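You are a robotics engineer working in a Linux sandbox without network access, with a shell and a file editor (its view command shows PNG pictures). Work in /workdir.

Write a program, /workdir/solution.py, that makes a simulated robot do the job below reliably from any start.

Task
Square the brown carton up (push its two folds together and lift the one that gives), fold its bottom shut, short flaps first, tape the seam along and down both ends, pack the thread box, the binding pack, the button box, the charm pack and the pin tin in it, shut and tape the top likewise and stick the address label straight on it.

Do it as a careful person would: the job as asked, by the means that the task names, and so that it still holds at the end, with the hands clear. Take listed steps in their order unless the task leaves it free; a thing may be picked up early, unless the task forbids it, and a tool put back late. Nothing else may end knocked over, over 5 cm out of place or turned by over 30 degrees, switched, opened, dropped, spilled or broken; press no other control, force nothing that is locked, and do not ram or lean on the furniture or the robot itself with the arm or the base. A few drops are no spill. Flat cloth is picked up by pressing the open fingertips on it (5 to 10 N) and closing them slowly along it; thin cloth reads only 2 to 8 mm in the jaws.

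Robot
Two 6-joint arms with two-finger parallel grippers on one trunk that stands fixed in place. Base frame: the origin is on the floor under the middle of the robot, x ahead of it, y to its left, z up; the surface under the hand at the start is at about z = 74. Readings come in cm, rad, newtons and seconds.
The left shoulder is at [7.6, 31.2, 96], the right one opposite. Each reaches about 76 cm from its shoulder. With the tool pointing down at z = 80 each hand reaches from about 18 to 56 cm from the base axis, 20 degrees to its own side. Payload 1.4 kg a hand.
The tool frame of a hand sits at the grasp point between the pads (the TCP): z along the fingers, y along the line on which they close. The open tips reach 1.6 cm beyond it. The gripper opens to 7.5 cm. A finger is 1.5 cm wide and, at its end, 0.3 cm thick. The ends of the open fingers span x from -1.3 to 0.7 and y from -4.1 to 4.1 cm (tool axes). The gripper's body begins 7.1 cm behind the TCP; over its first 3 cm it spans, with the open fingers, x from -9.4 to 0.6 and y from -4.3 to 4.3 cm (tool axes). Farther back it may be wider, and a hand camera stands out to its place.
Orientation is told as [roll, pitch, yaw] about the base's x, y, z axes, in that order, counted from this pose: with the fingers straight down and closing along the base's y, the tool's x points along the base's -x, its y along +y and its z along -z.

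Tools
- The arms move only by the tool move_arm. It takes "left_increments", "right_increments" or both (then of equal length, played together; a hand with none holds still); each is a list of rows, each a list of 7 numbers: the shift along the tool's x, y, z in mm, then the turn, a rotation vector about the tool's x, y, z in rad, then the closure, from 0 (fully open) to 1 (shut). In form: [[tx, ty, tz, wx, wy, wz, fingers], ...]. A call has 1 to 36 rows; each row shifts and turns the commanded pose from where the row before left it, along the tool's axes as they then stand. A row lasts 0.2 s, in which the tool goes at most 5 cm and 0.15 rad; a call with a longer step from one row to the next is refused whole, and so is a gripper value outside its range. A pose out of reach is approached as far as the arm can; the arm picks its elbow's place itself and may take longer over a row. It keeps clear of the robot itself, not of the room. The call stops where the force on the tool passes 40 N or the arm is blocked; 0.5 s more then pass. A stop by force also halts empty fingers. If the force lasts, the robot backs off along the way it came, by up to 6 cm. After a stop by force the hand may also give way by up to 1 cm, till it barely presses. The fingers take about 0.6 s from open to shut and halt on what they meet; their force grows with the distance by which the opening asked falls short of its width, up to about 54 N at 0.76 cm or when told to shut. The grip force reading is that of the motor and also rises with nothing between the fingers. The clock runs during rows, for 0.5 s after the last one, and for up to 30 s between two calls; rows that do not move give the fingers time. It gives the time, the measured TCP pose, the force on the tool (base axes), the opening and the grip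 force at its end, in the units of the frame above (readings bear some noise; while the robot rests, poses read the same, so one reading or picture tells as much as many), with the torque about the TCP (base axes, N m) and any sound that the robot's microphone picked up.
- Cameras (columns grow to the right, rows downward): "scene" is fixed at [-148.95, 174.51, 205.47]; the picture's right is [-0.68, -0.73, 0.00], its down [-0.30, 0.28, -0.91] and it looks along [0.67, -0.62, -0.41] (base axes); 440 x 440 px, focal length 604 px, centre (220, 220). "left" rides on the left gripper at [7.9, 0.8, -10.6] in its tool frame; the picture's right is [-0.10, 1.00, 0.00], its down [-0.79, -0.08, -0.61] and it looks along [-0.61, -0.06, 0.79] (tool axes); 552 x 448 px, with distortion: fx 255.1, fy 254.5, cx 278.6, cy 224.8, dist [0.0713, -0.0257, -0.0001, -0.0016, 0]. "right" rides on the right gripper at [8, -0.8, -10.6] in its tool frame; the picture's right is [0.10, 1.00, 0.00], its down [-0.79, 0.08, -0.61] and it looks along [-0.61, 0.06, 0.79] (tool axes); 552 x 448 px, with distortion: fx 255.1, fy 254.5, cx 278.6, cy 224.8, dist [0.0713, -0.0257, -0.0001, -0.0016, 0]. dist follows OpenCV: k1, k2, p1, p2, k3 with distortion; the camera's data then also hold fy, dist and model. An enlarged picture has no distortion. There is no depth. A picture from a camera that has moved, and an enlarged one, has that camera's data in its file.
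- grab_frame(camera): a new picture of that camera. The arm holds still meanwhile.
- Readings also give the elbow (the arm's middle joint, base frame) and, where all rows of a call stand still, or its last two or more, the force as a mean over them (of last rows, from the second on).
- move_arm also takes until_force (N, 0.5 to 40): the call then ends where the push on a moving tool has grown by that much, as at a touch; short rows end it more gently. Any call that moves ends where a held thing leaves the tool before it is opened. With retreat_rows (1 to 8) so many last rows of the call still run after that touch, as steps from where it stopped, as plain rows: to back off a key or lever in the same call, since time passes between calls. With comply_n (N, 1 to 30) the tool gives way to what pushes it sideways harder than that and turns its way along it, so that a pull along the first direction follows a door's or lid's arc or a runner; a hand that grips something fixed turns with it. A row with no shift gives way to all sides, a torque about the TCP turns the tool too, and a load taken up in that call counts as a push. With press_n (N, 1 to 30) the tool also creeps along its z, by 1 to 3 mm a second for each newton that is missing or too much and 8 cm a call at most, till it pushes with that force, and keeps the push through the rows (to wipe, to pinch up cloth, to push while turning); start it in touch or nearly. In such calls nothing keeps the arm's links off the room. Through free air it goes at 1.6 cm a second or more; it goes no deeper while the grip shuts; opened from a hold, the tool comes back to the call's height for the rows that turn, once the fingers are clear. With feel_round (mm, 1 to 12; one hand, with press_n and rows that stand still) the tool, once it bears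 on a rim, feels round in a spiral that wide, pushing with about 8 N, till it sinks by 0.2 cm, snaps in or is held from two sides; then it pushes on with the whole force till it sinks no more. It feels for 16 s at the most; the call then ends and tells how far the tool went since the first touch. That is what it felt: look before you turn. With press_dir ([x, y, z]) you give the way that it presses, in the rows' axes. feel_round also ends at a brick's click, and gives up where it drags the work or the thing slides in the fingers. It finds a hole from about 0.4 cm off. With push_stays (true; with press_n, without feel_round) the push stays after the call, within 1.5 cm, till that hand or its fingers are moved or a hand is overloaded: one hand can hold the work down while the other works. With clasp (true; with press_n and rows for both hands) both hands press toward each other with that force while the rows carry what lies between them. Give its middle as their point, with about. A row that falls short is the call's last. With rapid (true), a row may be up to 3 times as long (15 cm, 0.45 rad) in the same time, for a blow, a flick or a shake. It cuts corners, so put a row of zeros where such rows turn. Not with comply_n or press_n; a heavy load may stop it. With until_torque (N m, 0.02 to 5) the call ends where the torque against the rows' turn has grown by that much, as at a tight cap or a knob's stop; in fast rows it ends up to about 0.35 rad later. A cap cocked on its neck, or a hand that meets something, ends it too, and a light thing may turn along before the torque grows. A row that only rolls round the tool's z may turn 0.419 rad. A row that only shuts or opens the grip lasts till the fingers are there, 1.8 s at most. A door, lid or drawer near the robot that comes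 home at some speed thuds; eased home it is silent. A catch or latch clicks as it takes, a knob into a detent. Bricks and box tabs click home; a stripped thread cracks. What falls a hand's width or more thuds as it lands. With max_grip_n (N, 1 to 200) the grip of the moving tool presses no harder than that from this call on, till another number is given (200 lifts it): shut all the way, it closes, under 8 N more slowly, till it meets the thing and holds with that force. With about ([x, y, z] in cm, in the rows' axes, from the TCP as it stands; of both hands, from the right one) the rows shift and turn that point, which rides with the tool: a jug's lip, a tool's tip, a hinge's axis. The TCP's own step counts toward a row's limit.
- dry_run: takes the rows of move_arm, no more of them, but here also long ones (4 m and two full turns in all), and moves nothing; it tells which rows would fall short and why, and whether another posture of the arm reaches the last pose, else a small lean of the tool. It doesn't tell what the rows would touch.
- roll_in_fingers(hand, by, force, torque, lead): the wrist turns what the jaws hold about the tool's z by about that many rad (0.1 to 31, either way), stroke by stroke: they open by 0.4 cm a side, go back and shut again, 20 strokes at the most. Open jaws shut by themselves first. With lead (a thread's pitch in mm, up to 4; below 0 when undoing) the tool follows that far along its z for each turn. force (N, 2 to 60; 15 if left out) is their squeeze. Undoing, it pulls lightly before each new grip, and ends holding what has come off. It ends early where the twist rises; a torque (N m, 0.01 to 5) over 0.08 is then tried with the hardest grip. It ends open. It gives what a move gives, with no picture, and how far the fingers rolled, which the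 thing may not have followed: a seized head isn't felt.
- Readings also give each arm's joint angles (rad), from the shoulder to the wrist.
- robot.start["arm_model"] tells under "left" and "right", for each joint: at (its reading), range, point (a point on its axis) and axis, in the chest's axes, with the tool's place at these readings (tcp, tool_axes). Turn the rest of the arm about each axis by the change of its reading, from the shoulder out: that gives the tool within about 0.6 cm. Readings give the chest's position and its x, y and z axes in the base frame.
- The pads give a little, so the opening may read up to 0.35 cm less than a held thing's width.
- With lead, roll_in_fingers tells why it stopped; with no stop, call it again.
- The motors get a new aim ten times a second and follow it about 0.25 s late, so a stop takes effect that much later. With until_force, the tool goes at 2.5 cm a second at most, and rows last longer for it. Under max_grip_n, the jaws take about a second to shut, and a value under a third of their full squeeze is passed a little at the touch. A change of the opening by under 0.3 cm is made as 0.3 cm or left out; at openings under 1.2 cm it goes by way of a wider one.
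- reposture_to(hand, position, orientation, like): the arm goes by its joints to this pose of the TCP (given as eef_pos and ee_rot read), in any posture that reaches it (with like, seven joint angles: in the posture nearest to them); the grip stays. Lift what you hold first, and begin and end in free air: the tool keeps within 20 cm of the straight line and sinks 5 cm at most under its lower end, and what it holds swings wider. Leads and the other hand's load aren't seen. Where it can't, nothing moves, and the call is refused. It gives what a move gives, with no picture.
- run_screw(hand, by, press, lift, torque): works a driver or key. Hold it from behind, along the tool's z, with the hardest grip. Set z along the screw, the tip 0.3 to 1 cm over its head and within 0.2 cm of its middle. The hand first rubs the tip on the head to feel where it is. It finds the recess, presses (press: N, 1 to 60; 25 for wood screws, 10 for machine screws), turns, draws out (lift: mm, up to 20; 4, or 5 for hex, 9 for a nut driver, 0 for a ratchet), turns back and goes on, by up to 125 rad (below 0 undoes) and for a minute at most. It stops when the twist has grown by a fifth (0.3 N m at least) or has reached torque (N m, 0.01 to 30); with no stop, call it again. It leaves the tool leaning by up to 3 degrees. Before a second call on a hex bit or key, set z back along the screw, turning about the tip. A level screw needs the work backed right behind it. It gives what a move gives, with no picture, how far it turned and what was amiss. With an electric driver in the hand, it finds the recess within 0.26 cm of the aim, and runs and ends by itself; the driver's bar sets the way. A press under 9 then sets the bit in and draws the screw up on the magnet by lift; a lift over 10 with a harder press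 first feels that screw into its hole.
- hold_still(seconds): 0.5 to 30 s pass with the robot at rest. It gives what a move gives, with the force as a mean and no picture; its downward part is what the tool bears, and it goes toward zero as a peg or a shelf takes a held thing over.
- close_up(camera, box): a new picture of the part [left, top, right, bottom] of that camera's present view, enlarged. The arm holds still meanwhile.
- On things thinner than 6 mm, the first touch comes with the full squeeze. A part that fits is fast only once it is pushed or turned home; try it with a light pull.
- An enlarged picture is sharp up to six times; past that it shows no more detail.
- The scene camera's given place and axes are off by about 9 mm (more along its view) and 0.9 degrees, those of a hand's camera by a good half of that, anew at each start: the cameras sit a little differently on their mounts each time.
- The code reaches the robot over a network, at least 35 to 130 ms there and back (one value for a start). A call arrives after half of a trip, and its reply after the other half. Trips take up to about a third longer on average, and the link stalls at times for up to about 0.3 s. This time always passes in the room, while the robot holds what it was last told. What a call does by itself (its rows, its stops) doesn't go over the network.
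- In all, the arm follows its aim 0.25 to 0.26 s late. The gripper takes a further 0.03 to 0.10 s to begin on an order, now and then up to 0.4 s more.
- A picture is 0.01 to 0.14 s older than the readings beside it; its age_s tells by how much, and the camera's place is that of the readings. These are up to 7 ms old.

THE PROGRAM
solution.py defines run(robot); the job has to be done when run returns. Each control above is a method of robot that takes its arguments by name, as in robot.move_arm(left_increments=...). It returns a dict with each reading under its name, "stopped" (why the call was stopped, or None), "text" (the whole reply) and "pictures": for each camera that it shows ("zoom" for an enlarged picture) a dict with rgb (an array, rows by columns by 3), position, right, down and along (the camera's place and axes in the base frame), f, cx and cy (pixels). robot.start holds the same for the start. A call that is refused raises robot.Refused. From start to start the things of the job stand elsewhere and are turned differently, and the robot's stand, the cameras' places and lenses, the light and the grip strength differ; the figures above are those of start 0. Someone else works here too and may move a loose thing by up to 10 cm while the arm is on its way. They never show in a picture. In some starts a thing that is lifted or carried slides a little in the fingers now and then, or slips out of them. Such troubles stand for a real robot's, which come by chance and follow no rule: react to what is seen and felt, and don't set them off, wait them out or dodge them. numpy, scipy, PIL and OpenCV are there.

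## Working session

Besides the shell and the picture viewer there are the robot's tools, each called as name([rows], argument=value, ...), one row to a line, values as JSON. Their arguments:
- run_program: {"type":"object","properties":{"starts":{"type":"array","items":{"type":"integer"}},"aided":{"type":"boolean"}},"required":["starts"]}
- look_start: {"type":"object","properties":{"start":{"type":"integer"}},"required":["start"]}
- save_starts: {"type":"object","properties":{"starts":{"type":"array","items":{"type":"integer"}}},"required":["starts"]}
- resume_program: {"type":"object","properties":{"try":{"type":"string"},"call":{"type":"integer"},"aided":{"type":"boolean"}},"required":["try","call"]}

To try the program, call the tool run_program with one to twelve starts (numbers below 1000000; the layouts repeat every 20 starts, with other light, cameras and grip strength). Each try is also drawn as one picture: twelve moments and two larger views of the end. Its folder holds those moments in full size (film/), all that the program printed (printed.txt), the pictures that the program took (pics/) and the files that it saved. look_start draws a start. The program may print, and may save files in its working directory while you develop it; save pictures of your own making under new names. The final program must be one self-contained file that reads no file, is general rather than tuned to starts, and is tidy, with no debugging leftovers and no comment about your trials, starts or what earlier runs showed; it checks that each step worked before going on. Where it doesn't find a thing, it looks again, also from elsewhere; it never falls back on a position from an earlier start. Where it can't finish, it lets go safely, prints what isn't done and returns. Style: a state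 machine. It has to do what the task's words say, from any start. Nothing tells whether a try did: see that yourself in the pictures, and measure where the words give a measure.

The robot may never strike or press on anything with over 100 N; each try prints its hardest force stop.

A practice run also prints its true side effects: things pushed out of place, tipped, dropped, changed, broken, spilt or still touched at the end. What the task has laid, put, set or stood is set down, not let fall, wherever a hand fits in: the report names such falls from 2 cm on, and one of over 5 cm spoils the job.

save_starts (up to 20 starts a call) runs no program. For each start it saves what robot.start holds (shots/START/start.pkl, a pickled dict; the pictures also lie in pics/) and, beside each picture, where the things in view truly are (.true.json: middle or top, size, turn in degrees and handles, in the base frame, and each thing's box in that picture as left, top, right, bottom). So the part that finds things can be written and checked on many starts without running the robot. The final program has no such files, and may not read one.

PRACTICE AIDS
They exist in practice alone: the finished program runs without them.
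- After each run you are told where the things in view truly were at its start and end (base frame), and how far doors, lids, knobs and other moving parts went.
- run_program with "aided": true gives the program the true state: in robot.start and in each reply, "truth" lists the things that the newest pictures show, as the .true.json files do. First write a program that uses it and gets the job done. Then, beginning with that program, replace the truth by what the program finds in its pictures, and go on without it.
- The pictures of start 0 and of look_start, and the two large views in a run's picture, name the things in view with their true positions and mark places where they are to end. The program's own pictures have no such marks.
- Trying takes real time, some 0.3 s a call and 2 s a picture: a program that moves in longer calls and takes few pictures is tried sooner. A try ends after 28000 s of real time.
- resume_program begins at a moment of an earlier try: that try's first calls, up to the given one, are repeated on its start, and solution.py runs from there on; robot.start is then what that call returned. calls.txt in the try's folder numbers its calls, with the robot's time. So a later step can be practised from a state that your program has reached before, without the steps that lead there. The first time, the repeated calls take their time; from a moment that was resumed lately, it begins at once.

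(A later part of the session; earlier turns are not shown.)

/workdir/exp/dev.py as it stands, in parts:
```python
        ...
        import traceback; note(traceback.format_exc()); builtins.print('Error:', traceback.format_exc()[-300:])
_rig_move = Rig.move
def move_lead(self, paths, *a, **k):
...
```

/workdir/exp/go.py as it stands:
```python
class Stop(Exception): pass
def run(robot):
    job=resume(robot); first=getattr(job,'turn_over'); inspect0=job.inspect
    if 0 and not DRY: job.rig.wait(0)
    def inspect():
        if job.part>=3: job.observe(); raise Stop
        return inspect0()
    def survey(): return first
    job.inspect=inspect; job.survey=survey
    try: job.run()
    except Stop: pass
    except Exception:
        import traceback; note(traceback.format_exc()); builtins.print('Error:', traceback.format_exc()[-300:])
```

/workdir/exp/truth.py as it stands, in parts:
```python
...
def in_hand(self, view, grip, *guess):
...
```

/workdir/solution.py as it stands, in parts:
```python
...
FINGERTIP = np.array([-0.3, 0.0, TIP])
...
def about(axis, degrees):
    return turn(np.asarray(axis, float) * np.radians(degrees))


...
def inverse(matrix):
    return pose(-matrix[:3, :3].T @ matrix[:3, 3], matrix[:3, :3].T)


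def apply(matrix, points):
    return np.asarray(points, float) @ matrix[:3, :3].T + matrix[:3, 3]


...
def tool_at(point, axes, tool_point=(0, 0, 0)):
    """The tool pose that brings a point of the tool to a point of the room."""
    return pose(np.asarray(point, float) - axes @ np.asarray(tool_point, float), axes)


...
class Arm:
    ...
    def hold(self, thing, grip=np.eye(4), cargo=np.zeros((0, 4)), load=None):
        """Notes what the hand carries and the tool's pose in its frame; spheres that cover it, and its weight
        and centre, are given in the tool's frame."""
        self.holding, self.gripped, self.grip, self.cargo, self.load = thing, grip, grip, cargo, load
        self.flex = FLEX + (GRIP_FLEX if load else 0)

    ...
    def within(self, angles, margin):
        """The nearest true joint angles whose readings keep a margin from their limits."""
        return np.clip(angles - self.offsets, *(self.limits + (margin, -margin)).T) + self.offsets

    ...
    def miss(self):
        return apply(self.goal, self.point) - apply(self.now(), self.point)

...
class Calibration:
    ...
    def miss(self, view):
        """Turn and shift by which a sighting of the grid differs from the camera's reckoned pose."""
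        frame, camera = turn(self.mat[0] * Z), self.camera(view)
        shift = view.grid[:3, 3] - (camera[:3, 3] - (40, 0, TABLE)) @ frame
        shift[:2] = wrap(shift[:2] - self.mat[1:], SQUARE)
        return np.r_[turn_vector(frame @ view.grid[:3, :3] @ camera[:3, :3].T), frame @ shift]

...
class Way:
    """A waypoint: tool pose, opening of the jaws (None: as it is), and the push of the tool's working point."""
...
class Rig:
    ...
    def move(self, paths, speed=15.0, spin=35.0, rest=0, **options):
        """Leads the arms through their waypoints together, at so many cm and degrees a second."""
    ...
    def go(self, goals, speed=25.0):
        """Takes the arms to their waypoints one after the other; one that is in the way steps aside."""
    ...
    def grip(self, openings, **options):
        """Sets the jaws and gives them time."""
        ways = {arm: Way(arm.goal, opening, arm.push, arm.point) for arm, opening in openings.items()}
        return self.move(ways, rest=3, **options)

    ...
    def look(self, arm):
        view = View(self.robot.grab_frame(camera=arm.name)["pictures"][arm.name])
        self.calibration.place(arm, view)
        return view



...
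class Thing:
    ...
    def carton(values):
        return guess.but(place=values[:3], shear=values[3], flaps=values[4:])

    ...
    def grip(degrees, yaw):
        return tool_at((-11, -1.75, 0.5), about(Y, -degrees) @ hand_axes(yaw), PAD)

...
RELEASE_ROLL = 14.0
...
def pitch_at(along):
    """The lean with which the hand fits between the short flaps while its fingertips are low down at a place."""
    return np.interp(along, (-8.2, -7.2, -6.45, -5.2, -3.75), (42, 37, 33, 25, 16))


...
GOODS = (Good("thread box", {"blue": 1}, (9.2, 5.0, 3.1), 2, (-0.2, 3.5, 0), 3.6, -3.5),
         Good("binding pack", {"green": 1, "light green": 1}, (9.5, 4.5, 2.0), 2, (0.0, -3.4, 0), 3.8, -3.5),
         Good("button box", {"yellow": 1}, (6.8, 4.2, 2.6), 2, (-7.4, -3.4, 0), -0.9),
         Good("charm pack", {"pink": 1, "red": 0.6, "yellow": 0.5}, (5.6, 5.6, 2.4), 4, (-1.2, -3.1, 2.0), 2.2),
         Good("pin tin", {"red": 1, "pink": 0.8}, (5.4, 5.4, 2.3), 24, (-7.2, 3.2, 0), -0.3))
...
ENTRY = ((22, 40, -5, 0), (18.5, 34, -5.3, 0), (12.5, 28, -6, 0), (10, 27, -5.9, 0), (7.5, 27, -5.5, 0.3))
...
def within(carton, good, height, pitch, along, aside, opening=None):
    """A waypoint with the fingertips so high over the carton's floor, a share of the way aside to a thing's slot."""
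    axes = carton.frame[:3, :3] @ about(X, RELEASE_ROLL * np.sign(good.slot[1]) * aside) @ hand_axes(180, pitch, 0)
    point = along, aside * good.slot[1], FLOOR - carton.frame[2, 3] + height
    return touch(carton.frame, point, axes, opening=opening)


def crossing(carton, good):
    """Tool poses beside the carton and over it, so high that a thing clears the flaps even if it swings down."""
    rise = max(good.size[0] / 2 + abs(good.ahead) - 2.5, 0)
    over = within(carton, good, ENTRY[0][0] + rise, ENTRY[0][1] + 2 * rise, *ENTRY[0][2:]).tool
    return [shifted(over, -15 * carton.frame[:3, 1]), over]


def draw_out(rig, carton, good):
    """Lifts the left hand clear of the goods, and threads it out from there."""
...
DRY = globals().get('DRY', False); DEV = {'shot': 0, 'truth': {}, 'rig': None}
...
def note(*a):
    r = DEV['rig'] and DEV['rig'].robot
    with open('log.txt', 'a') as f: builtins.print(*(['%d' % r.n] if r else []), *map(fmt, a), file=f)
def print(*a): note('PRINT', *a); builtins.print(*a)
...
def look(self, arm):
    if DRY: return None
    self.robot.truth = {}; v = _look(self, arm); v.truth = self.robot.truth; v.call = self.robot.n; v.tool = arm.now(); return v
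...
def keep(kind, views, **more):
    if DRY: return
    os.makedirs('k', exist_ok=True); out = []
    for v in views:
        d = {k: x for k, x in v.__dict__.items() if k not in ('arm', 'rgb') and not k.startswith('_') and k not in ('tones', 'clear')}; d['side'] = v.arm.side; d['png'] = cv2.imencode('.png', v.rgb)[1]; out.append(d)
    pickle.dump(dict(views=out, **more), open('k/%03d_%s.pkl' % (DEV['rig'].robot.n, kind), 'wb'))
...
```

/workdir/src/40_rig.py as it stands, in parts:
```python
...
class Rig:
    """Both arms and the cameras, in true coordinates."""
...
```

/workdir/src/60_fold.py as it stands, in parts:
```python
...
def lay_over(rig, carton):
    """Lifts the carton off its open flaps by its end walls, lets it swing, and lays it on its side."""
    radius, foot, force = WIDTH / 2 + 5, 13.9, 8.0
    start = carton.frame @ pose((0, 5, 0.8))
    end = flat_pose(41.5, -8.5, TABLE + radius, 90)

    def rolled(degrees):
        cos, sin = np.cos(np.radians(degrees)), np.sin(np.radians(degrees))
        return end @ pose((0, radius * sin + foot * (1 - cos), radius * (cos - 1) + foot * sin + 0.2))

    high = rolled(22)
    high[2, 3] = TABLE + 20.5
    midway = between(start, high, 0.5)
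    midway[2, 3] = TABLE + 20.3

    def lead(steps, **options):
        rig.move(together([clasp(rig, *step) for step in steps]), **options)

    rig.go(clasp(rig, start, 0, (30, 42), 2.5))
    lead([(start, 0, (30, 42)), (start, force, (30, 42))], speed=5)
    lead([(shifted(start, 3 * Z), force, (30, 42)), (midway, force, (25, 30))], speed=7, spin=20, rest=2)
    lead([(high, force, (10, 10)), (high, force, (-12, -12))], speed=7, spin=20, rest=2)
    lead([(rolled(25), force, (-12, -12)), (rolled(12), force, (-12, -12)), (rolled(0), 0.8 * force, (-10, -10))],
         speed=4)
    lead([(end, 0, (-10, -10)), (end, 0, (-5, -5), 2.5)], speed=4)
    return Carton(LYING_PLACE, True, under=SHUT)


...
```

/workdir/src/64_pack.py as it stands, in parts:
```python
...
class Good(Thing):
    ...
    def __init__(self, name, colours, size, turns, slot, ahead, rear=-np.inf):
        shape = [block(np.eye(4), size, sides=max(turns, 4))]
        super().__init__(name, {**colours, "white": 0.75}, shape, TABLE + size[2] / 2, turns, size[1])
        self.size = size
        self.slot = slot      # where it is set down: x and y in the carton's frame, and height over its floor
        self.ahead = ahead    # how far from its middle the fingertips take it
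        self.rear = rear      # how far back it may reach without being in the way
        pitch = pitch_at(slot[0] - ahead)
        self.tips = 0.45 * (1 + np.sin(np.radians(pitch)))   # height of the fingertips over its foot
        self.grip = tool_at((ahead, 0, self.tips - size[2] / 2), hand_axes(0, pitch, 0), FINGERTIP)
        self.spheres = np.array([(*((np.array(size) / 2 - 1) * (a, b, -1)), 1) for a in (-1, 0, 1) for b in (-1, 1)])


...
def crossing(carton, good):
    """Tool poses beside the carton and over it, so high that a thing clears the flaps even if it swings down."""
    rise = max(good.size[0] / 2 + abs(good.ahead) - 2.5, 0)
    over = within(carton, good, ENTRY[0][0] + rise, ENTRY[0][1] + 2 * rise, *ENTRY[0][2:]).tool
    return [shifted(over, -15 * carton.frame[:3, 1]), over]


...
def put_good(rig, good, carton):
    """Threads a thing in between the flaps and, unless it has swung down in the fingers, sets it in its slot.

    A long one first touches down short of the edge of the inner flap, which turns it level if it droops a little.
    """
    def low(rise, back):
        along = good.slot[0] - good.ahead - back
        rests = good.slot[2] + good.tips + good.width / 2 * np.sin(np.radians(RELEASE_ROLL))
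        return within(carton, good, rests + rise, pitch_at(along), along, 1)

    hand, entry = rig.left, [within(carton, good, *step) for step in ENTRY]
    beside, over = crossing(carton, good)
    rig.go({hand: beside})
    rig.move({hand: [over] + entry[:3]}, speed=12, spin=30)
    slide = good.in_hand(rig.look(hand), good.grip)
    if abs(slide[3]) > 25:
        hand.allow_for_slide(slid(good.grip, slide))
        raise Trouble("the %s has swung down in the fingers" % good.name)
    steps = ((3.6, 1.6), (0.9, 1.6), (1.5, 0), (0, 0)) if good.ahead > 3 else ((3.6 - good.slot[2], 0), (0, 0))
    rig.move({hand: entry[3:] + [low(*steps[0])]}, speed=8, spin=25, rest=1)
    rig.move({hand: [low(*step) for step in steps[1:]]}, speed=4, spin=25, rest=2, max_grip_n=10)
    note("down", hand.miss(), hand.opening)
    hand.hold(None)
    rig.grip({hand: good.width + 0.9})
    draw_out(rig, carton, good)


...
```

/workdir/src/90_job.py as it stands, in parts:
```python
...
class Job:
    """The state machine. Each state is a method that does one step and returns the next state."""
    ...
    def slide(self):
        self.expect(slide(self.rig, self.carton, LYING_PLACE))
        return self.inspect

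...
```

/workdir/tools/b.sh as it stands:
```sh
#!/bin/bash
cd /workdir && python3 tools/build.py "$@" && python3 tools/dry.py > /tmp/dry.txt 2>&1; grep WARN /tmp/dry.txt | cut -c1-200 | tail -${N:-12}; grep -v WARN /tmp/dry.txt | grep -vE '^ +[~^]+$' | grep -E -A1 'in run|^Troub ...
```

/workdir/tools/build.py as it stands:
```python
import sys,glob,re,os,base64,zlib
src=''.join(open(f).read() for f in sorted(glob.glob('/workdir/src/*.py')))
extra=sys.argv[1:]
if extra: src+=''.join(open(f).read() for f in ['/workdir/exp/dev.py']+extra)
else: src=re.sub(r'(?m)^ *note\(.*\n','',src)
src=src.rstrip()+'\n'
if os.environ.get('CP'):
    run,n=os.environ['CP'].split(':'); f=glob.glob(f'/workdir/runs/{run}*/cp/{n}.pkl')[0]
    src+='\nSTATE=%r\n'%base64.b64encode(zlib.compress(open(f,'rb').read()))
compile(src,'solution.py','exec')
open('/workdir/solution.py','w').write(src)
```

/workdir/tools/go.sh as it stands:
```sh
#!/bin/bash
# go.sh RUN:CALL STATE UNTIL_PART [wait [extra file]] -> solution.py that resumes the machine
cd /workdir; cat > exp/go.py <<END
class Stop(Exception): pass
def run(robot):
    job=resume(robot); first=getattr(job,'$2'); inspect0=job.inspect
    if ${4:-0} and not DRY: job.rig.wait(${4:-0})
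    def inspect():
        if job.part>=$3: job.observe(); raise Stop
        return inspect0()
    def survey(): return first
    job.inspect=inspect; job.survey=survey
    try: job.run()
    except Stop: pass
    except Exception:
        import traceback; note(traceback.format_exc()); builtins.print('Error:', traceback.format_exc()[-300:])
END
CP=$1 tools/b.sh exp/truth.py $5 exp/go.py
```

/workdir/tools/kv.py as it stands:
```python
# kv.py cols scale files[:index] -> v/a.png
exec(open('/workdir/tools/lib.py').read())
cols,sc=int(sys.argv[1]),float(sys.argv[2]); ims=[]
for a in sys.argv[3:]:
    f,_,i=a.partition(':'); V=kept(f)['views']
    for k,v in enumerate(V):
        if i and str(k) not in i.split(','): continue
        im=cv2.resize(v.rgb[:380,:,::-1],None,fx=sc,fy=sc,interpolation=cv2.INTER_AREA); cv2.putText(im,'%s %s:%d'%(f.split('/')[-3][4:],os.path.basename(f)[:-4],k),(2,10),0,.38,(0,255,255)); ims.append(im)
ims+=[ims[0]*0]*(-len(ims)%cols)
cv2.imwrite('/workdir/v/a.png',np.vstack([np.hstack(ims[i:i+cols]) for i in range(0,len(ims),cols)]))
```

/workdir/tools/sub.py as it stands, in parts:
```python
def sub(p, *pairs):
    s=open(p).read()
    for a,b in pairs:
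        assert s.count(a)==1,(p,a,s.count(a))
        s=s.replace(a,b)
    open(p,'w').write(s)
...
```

```bash
cd /workdir && python3 - <<'E'
exec(open('tools/sub.py').read())
sub('src/60_fold.py',("(midway, force, (25, 30))","(midway, 0.8 * force, (25, 30))"))
E
python3 - <<'E'
import re
s=open('/workdir/exp/dev.py').read()
i=s.index('_rig_move = Rig.move'); open('/workdir/exp/dev.py','w').write(s[:i])
E
sed -n '121,200p' runs/084_start66/log.txt | grep -v "NONE\|carton stands" | cut -c1-200; grep -h "in hand" runs/08[04]*/log.txt runs/077*/log.txt | awk '{print}' | grep -v gun | sed 's/|.*//' | awk '{gsub(/[()]/,""); print $4, $(NF-2)}' | awk '{a=$2<0?-$2:$2; if(a>4) print}' | sort | uniq | tr '\n' ';'
```

```text
330    inside thread(0 3.5 -3 -1.1 1) moved (-0.12 -0.02 0)
330    patch thread box 17.56 0.00 -4.50
330 STATE 2 5 shove 1
336 STATE 2 5 inspect 6
341 STATE 2 5 look_in 2
343    inside thread(1.9 3.6 -3.1 3 3) moved (-0.12 -0.01 0)
343    patch thread box 15.31 0.00 -2.25
343 STATE 2 4 pack 1
350 grasp (0.12 0.06 -0.13) (0 0 0)
351 binding pack 4.35
355    in hand binding pack (-0.04 -0.01 0.14 -12.01 0.26) 0.88 | err (0.37 -0.07 -0.06) 1.68
357 down (-0.14 -0.03 -0.77) 4.41
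359 STATE 2 4 inspect 1
364 STATE 2 4 look_in 1
366    inside thread(1.9 3.6 -3.1 3.5 3) binding(-1.2 -3.8 -3.7 -3.5 3) moved (-0.11 -0.01 0)
366    patch binding pack 9.19 0.00 -5.50
366 STATE 2 4 shove 1
372 STATE 2 4 inspect 2
377 STATE 2 4 move_carton 1
377 shift left 3 (44.01 2.67 90.37) (0.48 -0.32 -0.82)
382 flap 0.25
385 STATE 2 4 inspect 3
390 STATE 2 4 look_in 2
392    inside thread(1.8 3.6 -3.1 3.6 3) binding(-1.1 -4.2 -3.7 2.6 3) moved (-0.13 0.01 0)
392    patch binding pack 8.88 0.00 -5.50
392 STATE 2 4 shove 2
398 STATE 2 4 inspect 4
403 STATE 2 4 look_in 3
405    inside thread(1.7 3.5 -3.1 3.3 3) binding(-1.1 -4 -3.7 0.3 3) moved (-0.15 -0.02 0)
405    patch binding pack 9.19 0.00 -5.75
405 STATE 2 4 shove 3
411 STATE 2 4 inspect 5
416 STATE 2 4 move_carton 2
416 shift left 3 (43.2 2.78 90.37) (0.49 -0.29 -0.82)
421 flap 0.25
425 STATE 2 4 inspect 6
430 STATE 2 4 look_in 4
432    inside thread(1.6 3.6 -3.1 2.5 3) binding(-1.3 -3.5 -3.7 -7.5 3) moved (-0.12 -0.03 0)
432    patch binding pack 8.81 0.00 -6.00
432 STATE 2 3 pack 1
439 grasp (0.09 -0.04 -0.1) (0 0 0)
440 button box 4.07
444    in hand button box (0.09 -0.04 0.03 3.98 0.51) 0.88 | err (0.32 -0.01 0.13) 0.50
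446 down (-0.31 0.43 -2) 4.12
448 STATE 2 3 inspect 1
453 STATE 2 3 look_in 1
455    inside thread(1.6 3.6 -3.1 2.2 3) binding(-1.3 -3.6 -3.7 -9.8 3) button(-7.7 -3 -1.8 8.2 25) moved (-0.13 -0.03 0)
455    patch button box 24.06 2.88 -10.50
455 STATE 2 2 pack 1
458    find pin tin (40.54 13.99 -0) 60 0.86 0.91 0.90  err (0.37 -0.2 0.05 -0) true (41 14.5 75.7) -90.00 tilt 0
462 grasp (0.13 0.09 -0.28) (0 0 0)
463 charm pack 5.54
467    in hand charm pack (0.17 -0.03 0.04 -0 0.97) 0.90 | err (0.3 0.02 0.08) -0.12
469 down (0.03 0.08 -0.09) 5.56
471 STATE 2 2 inspect 1
476 STATE 2 2 look_in 1
478    inside thread(1.6 3.6 -3.1 2.2 3) binding(-1.4 -3.5 -3.7 -9.8 3) button(-7.7 -3.1 -1.8 7.2 25) charm(-0.7 -3.2 -1.5 -0.8 3) moved (-0.13 -0.01 0)
478    patch charm pack 15.31 0.00 -3.00
478 STATE 2 1 pack 1
485 grasp (0.05 0.05 -0.24) (0 0 0)
486 pin tin 5.27
490    in hand pin tin (0.1 -0.02 0.03 -0.32 1.23) 0.89 | err (0.38 -0.11 0.07) 0.39
492 down (0.19 0.58 -0.96) 5.29
494 STATE 2 1 inspect 1
499 STATE 2 1 look_in 1
501    inside thread(1.6 3.5 -3.1 3 3) binding(-1.3 -3.7 -3.7 -10 3) button(-8.7 -3.7 -2.5 66 90) charm(-0.5 -3.5 -1.5 -3 3) pin(-6.9 4 -3.4 -1 0) moved (-0.14 -0.02 0)
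501    patch pin tin 36.50 11.75 -9.25
binding -12.01;binding -4.46;binding -5.06;button 6.08;charm -4.1;charm -54.18;thread -4.08;thread -4.34;thread -5.09;
```

```bash
cd /workdir && cat > exp/x_droop.py <<'E'
DROOP=12
_take=take_good
def take_good(rig, good, grasp):
    p=apply(grasp.tool,FINGERTIP); ax=grasp.tool[:3,:3]@about(Y,SIGN*DROOP)
    _take(rig,good,Way(tool_at(p,ax,FINGERTIP),grasp.opening))
SIGN=1
def put_good(rig, good, carton):
    def low(rise, back):
        along = good.slot[0] - good.ahead - back
        rests = good.slot[2] + good.tips + good.width / 2 * np.sin(np.radians(RELEASE_ROLL))
        return within(carton, good, rests + rise, pitch_at(along), along, 1)
    hand, entry = rig.left, [within(carton, good, *step) for step in ENTRY]
    beside, over = crossing(carton, good)
    rig.go({hand: beside})
    rig.move({hand: [over] + entry[:3]}, speed=12, spin=30)
    def tell(tag):
        if DRY: return
        v=rig.look(hand); keep('x',[v]); t=v.truth.get(good.name)
        note(tag,hand.miss(),hand.opening, t and apply(inverse(carton.frame),t['centre']), t and t.get('tilt'), t and t.get('tipped'))
        return good.in_hand(v, good.grip)
    tell('in')
    steps = STEPS
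    rig.move({hand: entry[3:] + [low(*steps[0])]}, speed=8, spin=25, rest=1)
    tell('s0')
    for s in steps[1:]:
        rig.move({hand: low(*s)}, speed=4, spin=25, max_grip_n=10); tell(str(s))
    hand.hold(None)
    rig.grip({hand: good.width + 0.9}); tell('open')
    draw_out(rig, carton, good); tell('out')
    raise Stop
STEPS=((3.6, 1.6), (0.9, 1.6), (1.5, 0), (0, 0))
E
python3 - <<'E'
exec(open('/workdir/solution.py').read().split('# ======== dev helpers')[0])
g=GOODS[1]; R=g.grip[:3,:3]; print(R[:,2],(R@about(Y,12))[:,2])
E
sed -n 1,60p exp/truth.py | grep -n "in_hand" -A8 | head -30
```

```text
[ 0.28084    0.        -0.9597546] [ 0.07515877  0.         -0.99717158]
45:_in_hand = Thing.in_hand
46:def in_hand(self, view, grip, *guess):
47-    if DRY:
48-        DEV['looks'] = DEV.get('looks', 0) + 1
49-        return np.array(eval(os.environ.get('SLID', '0,0,0,0,0')), float) * (self.name in os.environ.get('WHO', '') and (self is not GUN or len(guess)) and DEV.setdefault('n' + self.name, DEV['looks']) == DEV['looks'])
50-    global note; keepnote = note; said = []; note = lambda *a: said.extend(a)
51:    try: x = _in_hand(self, view, grip, *guess)
52-    finally: note = keepnote
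53-    if self is not GUN or len(said) > 4:
54-        t = view.truth.get(self.name); F = view.hand() @ inverse(slid(grip, x)); keep('held', [view], name=self.name)
55-        note(*said, *(('| err', F[:3, 3] - t['centre'] - DEV['off'], np.degrees(np.arccos(F[2, 2])) - t['tilt']) if t else ()))
56-    return x
57:Thing.in_hand = in_hand
58-_press_label = press_label
59-def press_label(rig, frame):
60-    _press_label(rig, frame)
```

```bash
cd /workdir && sed -i 's/^SIGN=1/SIGN=-1/' exp/x_droop.py && tools/go.sh 084_start66:343 pack 3 0 exp/x_droop.py 2>&1 | tail -1
```

```text
dry ok, t=31
```

resume_program(try="084_start66", call=343, aided=true)

```text
start 66: the program ran to its end; ended at 685 s after 24 calls; force stops 0; side effects: none; picture: runs/088_start66/film.png
truly, at the start (base frame, cm): brown carton middle [40.9, -4.7, 74.2], turned -93.0 degrees; thread box middle [56.0, 25.0, 76.1], turned -90.0 degrees; brown carton inside top [36.4, -4.5, 82.3], turned -93.0 degrees; binding pack middle [47.0, 25.0, 75.6], turned -90.0 degrees; button box middle [38.0, 26.0, 75.9], turned -90.0 degrees; charm pack middle [53.0, 14.3, 75.8], turned -90.0 degrees; pin tin middle [41.0, 14.5, 75.7], turned -90.0 degrees; address label middle [59.5, -32.8, 81.5], turned -83.0 degrees; red tape gun middle [44.9, -47.0, 76.9], turned 0.0 degrees; brown carton right bottom flap middle [31.1, -23.7, 74.5], turned to -0.0 degrees (shut 90.0, open 0.0); brown carton right wall middle [39.9, -24.2, 74.5], turned to 2.0 degrees (shut 90.0, open 0.0); brown carton back bottom flap middle [30.9, -20.2, 75.1], turned to 0.0 degrees (shut 90.0, open 0.0); brown carton back wall middle [40.0, -20.7, 75.1], turned to 178.0 degrees (shut 90.0, open 0.0);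 brown carton right top flap middle [48.6, -24.6, 74.5], turned to -0.0 degrees (shut 90.0, open 0.0); brown carton back top flap middle [49.2, -21.1, 75.1], turned to 0.0 degrees (shut 90.0, open 0.0); order board middle [47.0, 20.5, 74.3], turned -90.0 degrees
truly, at the end (base frame, cm): brown carton middle [47.4, 0.5, 79.2], turned -30.0 degrees; button box middle [38.0, 26.0, 75.9], turned -90.0 degrees; address label middle [59.5, -32.8, 81.5], turned -83.0 degrees; brown carton right top flap middle [53.7, -12.6, 88.0], turned to -0.0 degrees (shut 90.0, open 0.0); brown carton back top flap middle [39.8, -14.0, 88.4], turned to 0.7 degrees (shut 90.0, open 0.0); brown carton front top flap middle [47.4, 0.5, 88.4], turned to -0.6 degrees (shut 90.0, open 0.0); brown carton left top flap middle [33.4, -1.0, 88.0], turned to 0.4 degrees (shut 90.0, open 0.0); brown carton right wall middle [53.7, -12.6, 79.2], turned to 87.6 degrees (shut 90.0, open 0.0); brown carton back wall middle [39.7, -14.0, 79.2], turned to 92.4 degrees (shut 90.0, open 0.0); brown carton right bottom flap middle [50.1, -10.7, 74.6], turned to 89.9 degrees (shut 90.0, open 0.0); brown carton back bottom flap middle [41.8, -10.5, 74.2], turned to 90.2 degrees (shut 90.0, open 0.0); brown carton left wall middle [33.4, -0.9, 79.2], turned to 87.6 degrees (shut 90.0, open 0.0); red tape gun middle [39.0, -54.5, 76.9], turned 40.0 degrees; label feeder middle [62.0, -32.5, 77.7], turned -83.0 degrees; order board middle [47.0, 20.5, 74.3], turned -90.0 degrees; carton leaflet middle [81.1, -0.8, 87.3], turned -91.0 degrees
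truly, parts that move: brown carton right bottom flap turns from 90 (shut) to 0 (open) degrees: -0 at the start, -0 to 94 on the way, 89.9 at the end; brown carton right wall turns from 90 (shut) to 0 (open) degrees: 2 at the start, 2 to 87.6 on the way, 87.6 at the end; brown carton back bottom flap turns from 90 (shut) to 0 (open) degrees: 0 at the start, 0 to 90.4 on the way, 90.2 at the end; brown carton back wall turns from 90 (shut) to 0 (open) degrees: 178 at the start, 92.4 to 178 on the way, 92.4 at the end; brown carton right top flap turns from 90 (shut) to 0 (open) degrees: -0 at the start, -0 to -0 on the way, -0 at the end; brown carton back top flap turns from 90 (shut) to 0 (open) degrees: 0 at the start, 0 to 1.1 on the way, 0.7 at the end; brown carton left bottom flap turns from 90 (shut) to 0 (open) degrees: 91.4 at the start, 89.9 to 91.4 on the way, 89.9 at the end; brown carton front bottom flap turns from 90 (shut) to 0 (open) degrees: 90.3 at the start, 90.2 to 90.3 on the way, 90.2 at the end
```

```bash
cd /workdir && cat runs/088_start66/log.txt | cut -c1-200; python3 tools/kv.py 4 0.6 runs/088_start66/k/*_x.pkl
```

```text
343 STATE 2 4 survey 1
343 STATE 2 4 pack 2
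346 NONE err None true (47 25 75.6) -90.00 tilt 0
346    find button box (37.33 25.63 89.99) 26 0.85 0.60 0.60 NONE err None true (38 26 75.9) -90.00 tilt 0
350 grasp (0.03 -0.08 -0.22) (0 0 0)
351 binding pack 4.35
355 in (0.02 0.08 -0.08) 4.35 (-2.67 -0.49 8.42) 0 None
355    in hand binding pack (-0.09 0.03 -0.02 10.59 0.09) 0.70 (-0.25 -0.01 0.66 15.29 0.48) 0.82 | err (0.11 0.12 -0.07) 1.09
357 s0 (-0 -0.24 -0.03) 4.35 (-2.06 -4.08 0.72) 14 None
357    in hand binding pack (-0.5 -0.03 0.16 10.6 0.37) 0.90 | err (0.36 -0.12 -0.05) 0.02
359 (0.9, 1.6) (-0.03 -0.04 -0.3) 4.41 (-2.19 -4.05 -1.78) 14 None
359    in hand binding pack (-0.48 -0.02 0.18 10.72 0.37) 0.90 | err (0.28 -0.2 -0.01) -0.06
361 (1.5, 0) (-0.32 0.44 -0.63) 4.41 (0.09 -3.97 -1.48) 19 None
361    in hand binding pack (-0.35 -0.02 0.05 8.53 0.63) 0.84 | err (1.09 -1 1.01) -3.77
363 (0, 0) (0.02 0.04 -0.31) 4.41 (-0.46 -3.83 -2.08) 18 None
363    in hand binding pack (-0.46 -0.05 0.16 10.69 0.49) 0.86 | err (0.47 -0.35 -0.06) -0.63
365 open (0.03 0.06 -0.18) 5.40 (-0.19 -3.9 -3.58) 0 None
365    in hand binding pack (-0.2 -0.09 -0.02 -7.89 -2.04) 0.65 (-0.06 -0 0.75 -0.68 -2.89) 0.71 | err (0.5 -0.42 0.25) 15.58
367 out (0.01 -0.03 0.3) 3.53 None None None
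367    in hand binding pack (0.03 0.06 0.02 8.98 0.4) 0.34 (0.13 0.16 0.69 46.25 -0.14) 0.68
```

```bash
cd /workdir && python3 - <<'E'
exec(open('tools/sub.py').read())
sub('src/64_pack.py',
("        self.rear = rear      # how far back it may reach without being in the way\n",
 "        self.rear = rear      # how far back it may reach without being in the way\n        self.overhang = size[0] / 2 + abs(ahead)\n"),
("rise = max(good.size[0] / 2 + abs(good.ahead) - 2.5, 0)","rise = max(good.overhang - 2.5, 0)"),
("    if abs(slide[3]) > 25:\n","    if good.overhang * np.radians(abs(slide[3])) > 1.3:\n"),
('"the %s has swung down in the fingers"','"the %s has tilted in the fingers"'),
("unless it has swung down in the fingers, sets","unless it has tilted in the fingers, sets"))
E
cat > exp/x_droop.py <<'E'
_take=take_good
def take_good(rig, good, grasp):
    if not DEV.get('did'):
        DEV['did']=1; grasp=Way(tool_at(apply(grasp.tool,FINGERTIP),grasp.tool[:3,:3]@about(Y,12),FINGERTIP),grasp.opening)
    _take(rig,good,grasp)
_pack=Job.pack
def pack(self):
    if len(self.goods)<4: raise Stop
    return _pack(self)
Job.pack=pack
E
tools/go.sh 084_start66:343 pack 3 0 exp/x_droop.py 2>&1 | tail -1; grep -h "in hand" runs/0[78]*/log.txt | grep -v gun | sed 's/|.*//' | awk '{gsub(/[()]/,""); a=$(NF-2); a=a<0?-a:a; n[$4]++; if(a>m[$4]&&a<10)m[$4]=a; s[$4]+=a*a*(a<10)} END{for(k in n)print k,n[k],m[k],sqrt(s[k]/n[k])}'
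```

```text
dry ok, t=64
charm 38 6.43 1.56616
binding 44 8.53 2.46206
thread 36 5.09 1.86616
pin 36 2.61 0.876654
button 37 6.08 1.56098
```

resume_program(try="084_start66", call=343, aided=true)

```text
start 66: the program ran to its end; ended at 780 s after 67 calls; force stops 0; side effects: none; picture: runs/089_start66/film.png
truly, at the start (base frame, cm): brown carton middle [40.9, -4.7, 74.2], turned -93.0 degrees; thread box middle [56.0, 25.0, 76.1], turned -90.0 degrees; brown carton inside top [36.4, -4.5, 82.3], turned -93.0 degrees; binding pack middle [47.0, 25.0, 75.6], turned -90.0 degrees; button box middle [38.0, 26.0, 75.9], turned -90.0 degrees; charm pack middle [53.0, 14.3, 75.8], turned -90.0 degrees; pin tin middle [41.0, 14.5, 75.7], turned -90.0 degrees; address label middle [59.5, -32.8, 81.5], turned -83.0 degrees; red tape gun middle [44.9, -47.0, 76.9], turned 0.0 degrees; brown carton right bottom flap middle [31.1, -23.7, 74.5], turned to -0.0 degrees (shut 90.0, open 0.0); brown carton right wall middle [39.9, -24.2, 74.5], turned to 2.0 degrees (shut 90.0, open 0.0); brown carton back bottom flap middle [30.9, -20.2, 75.1], turned to 0.0 degrees (shut 90.0, open 0.0); brown carton back wall middle [40.0, -20.7, 75.1], turned to 178.0 degrees (shut 90.0, open 0.0); brown carton right top flap middle [48.6, -24.6, 74.5], turned to -0.0 degrees (shut 90.0, open 0.0); brown carton back top flap middle [49.2, -21.1, 75.1], turned to 0.0 degrees (shut 90.0, open 0.0); order board middle [47.0, 20.5, 74.3], turned -90.0 degrees
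truly, at the end (base frame, cm): brown carton middle [47.3, 0.5, 79.2], turned -30.0 degrees; thread box middle [40.0, -8.8, 76.2], turned -27.0 degrees; brown carton inside top [43.2, -6.6, 74.8], turned -30.0 degrees; binding pack middle [42.9, -1.8, 75.7], turned -36.0 degrees; button box middle [38.0, 26.0, 75.9], turned -90.0 degrees; pin tin middle [41.0, 14.5, 75.7], turned -90.0 degrees; address label middle [59.5, -32.8, 81.5], turned -83.0 degrees; brown carton back top flap middle [39.7, -13.9, 88.4], turned to 0.7 degrees (shut 90.0, open 0.0); brown carton left top flap middle [33.4, -0.9, 88.0], turned to 0.4 degrees (shut 90.0, open 0.0); brown carton front top flap middle [47.3, 0.6, 88.4], turned to -0.6 degrees (shut 90.0, open 0.0); brown carton back wall middle [39.7, -14.0, 79.2], turned to 92.4 degrees (shut 90.0, open 0.0); brown carton left wall middle [33.3, -0.9, 79.2], turned to 87.6 degrees (shut 90.0, open 0.0); brown carton right top flap middle [53.6, -12.5, 88.0], turned to -0.0 degrees (shut 90.0, open 0.0); brown carton left bottom flap middle [37.0, -2.8, 74.6], turned to 89.9 degrees (shut 90.0, open 0.0); brown carton back bottom flap middle [41.7, -10.5, 74.2], turned to 90.1 degrees (shut 90.0, open 0.0); brown carton front bottom flap middle [45.3, -3.0, 74.2], turned to 90.2 degrees (shut 90.0, open 0.0)
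truly, parts that move: brown carton right bottom flap turns from 90 (shut) to 0 (open) degrees: -0 at the start, -0 to 89.9 on the way, 89.9 at the end; brown carton right wall turns from 90 (shut) to 0 (open) degrees: 2 at the start, 2 to 87.6 on the way, 87.6 at the end; brown carton back bottom flap turns from 90 (shut) to 0 (open) degrees: 0 at the start, 0 to 90.2 on the way, 90.1 at the end; brown carton back wall turns from 90 (shut) to 0 (open) degrees: 178 at the start, 92.4 to 178 on the way, 92.4 at the end; brown carton right top flap turns from 90 (shut) to 0 (open) degrees: -0 at the start, -0 to -0 on the way, -0 at the end; brown carton back top flap turns from 90 (shut) to 0 (open) degrees: 0 at the start, 0 to 0.7 on the way, 0.7 at the end; brown carton left top flap turns from 90 (shut) to 0 (open) degrees: 0.4 at the start, 0.4 to 0.4 on the way, 0.4 at the end; brown carton front top flap turns from 90 (shut) to 0 (open) degrees: -0.6 at the start, -0.6 to -0.6 on the way, -0.6 at the end
Trouble in pack: the binding pack has tilted in the fingers.
```

```bash
cd /workdir && cat runs/089_start66/log.txt | grep -v "NONE\|carton stands" | cut -c1-200
```

```text
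343 STATE 2 4 survey 1
343 STATE 2 4 pack 2
350 grasp (-0 -0.01 -0.13) (0 0 0)
351 binding pack 4.33
355    in hand binding pack (-0.06 -0.02 0.18 -18.01 0.64) 0.90 | err (0.36 -0.09 -0.07) 1.69
355 PRINT Trouble in pack: the binding pack has tilted in the fingers.
355 STATE 2 4 recover 1
370 STATE 2 4 inspect 1
374 STATE 2 4 pack 3
381 grasp (0.02 0.1 -0.25) (0 0 0)
382 binding pack 4.35
386    in hand binding pack (-0.14 0.03 0.18 -2.34 0.18) 0.87 | err (0.42 -0.15 0.03) 2.13
388 down (0.08 0.03 -0.63) 4.41
390 STATE 2 4 inspect 2
395 STATE 2 4 look_in 1
397    inside thread(1.9 3.6 -3.1 3 3) binding(0.2 -3.5 -3.6 -2 0) moved (-0.13 -0.02 0)
397    patch binding pack 10.25 0.00 -4.25
397 STATE 2 4 shove 1
403 STATE 2 4 inspect 3
408 STATE 2 4 look_in 2
410    inside thread(2 3.5 -3.1 2.9 3) binding(3 -4 -3.6 -6.1 4) moved (-0.13 -0.02 0)
410    patch binding pack 7.38 0.00 -1.50
410 STATE 2 3 pack 1
```

```bash
cd /workdir && cp -r src /tmp/src_089 && tools/b.sh exp/truth.py | tail -1; cat tools/sum.sh
```

```text
dry ok, t=1148
#!/bin/bash
# summary of runs: sum.sh 063
for D in /workdir/runs/$1_start*; do echo "== ${D##*_}: $(grep settle $D/log.txt | awk '{printf "%s ",$4}') $(grep STATE $D/log.txt | grep -v inspect | awk '{printf "%s ",$5}' | sed 's/fold_//g; s/_carton//g; s/_gun//g; s/stick_//; s/survey park //; s/pack pack pack pack pack/PACK5/')"
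grep -E 'Trouble|STOPPED|short by|no way|Traceback|Not done' $D/log.txt | cut -c1-${W:-200}; done
```

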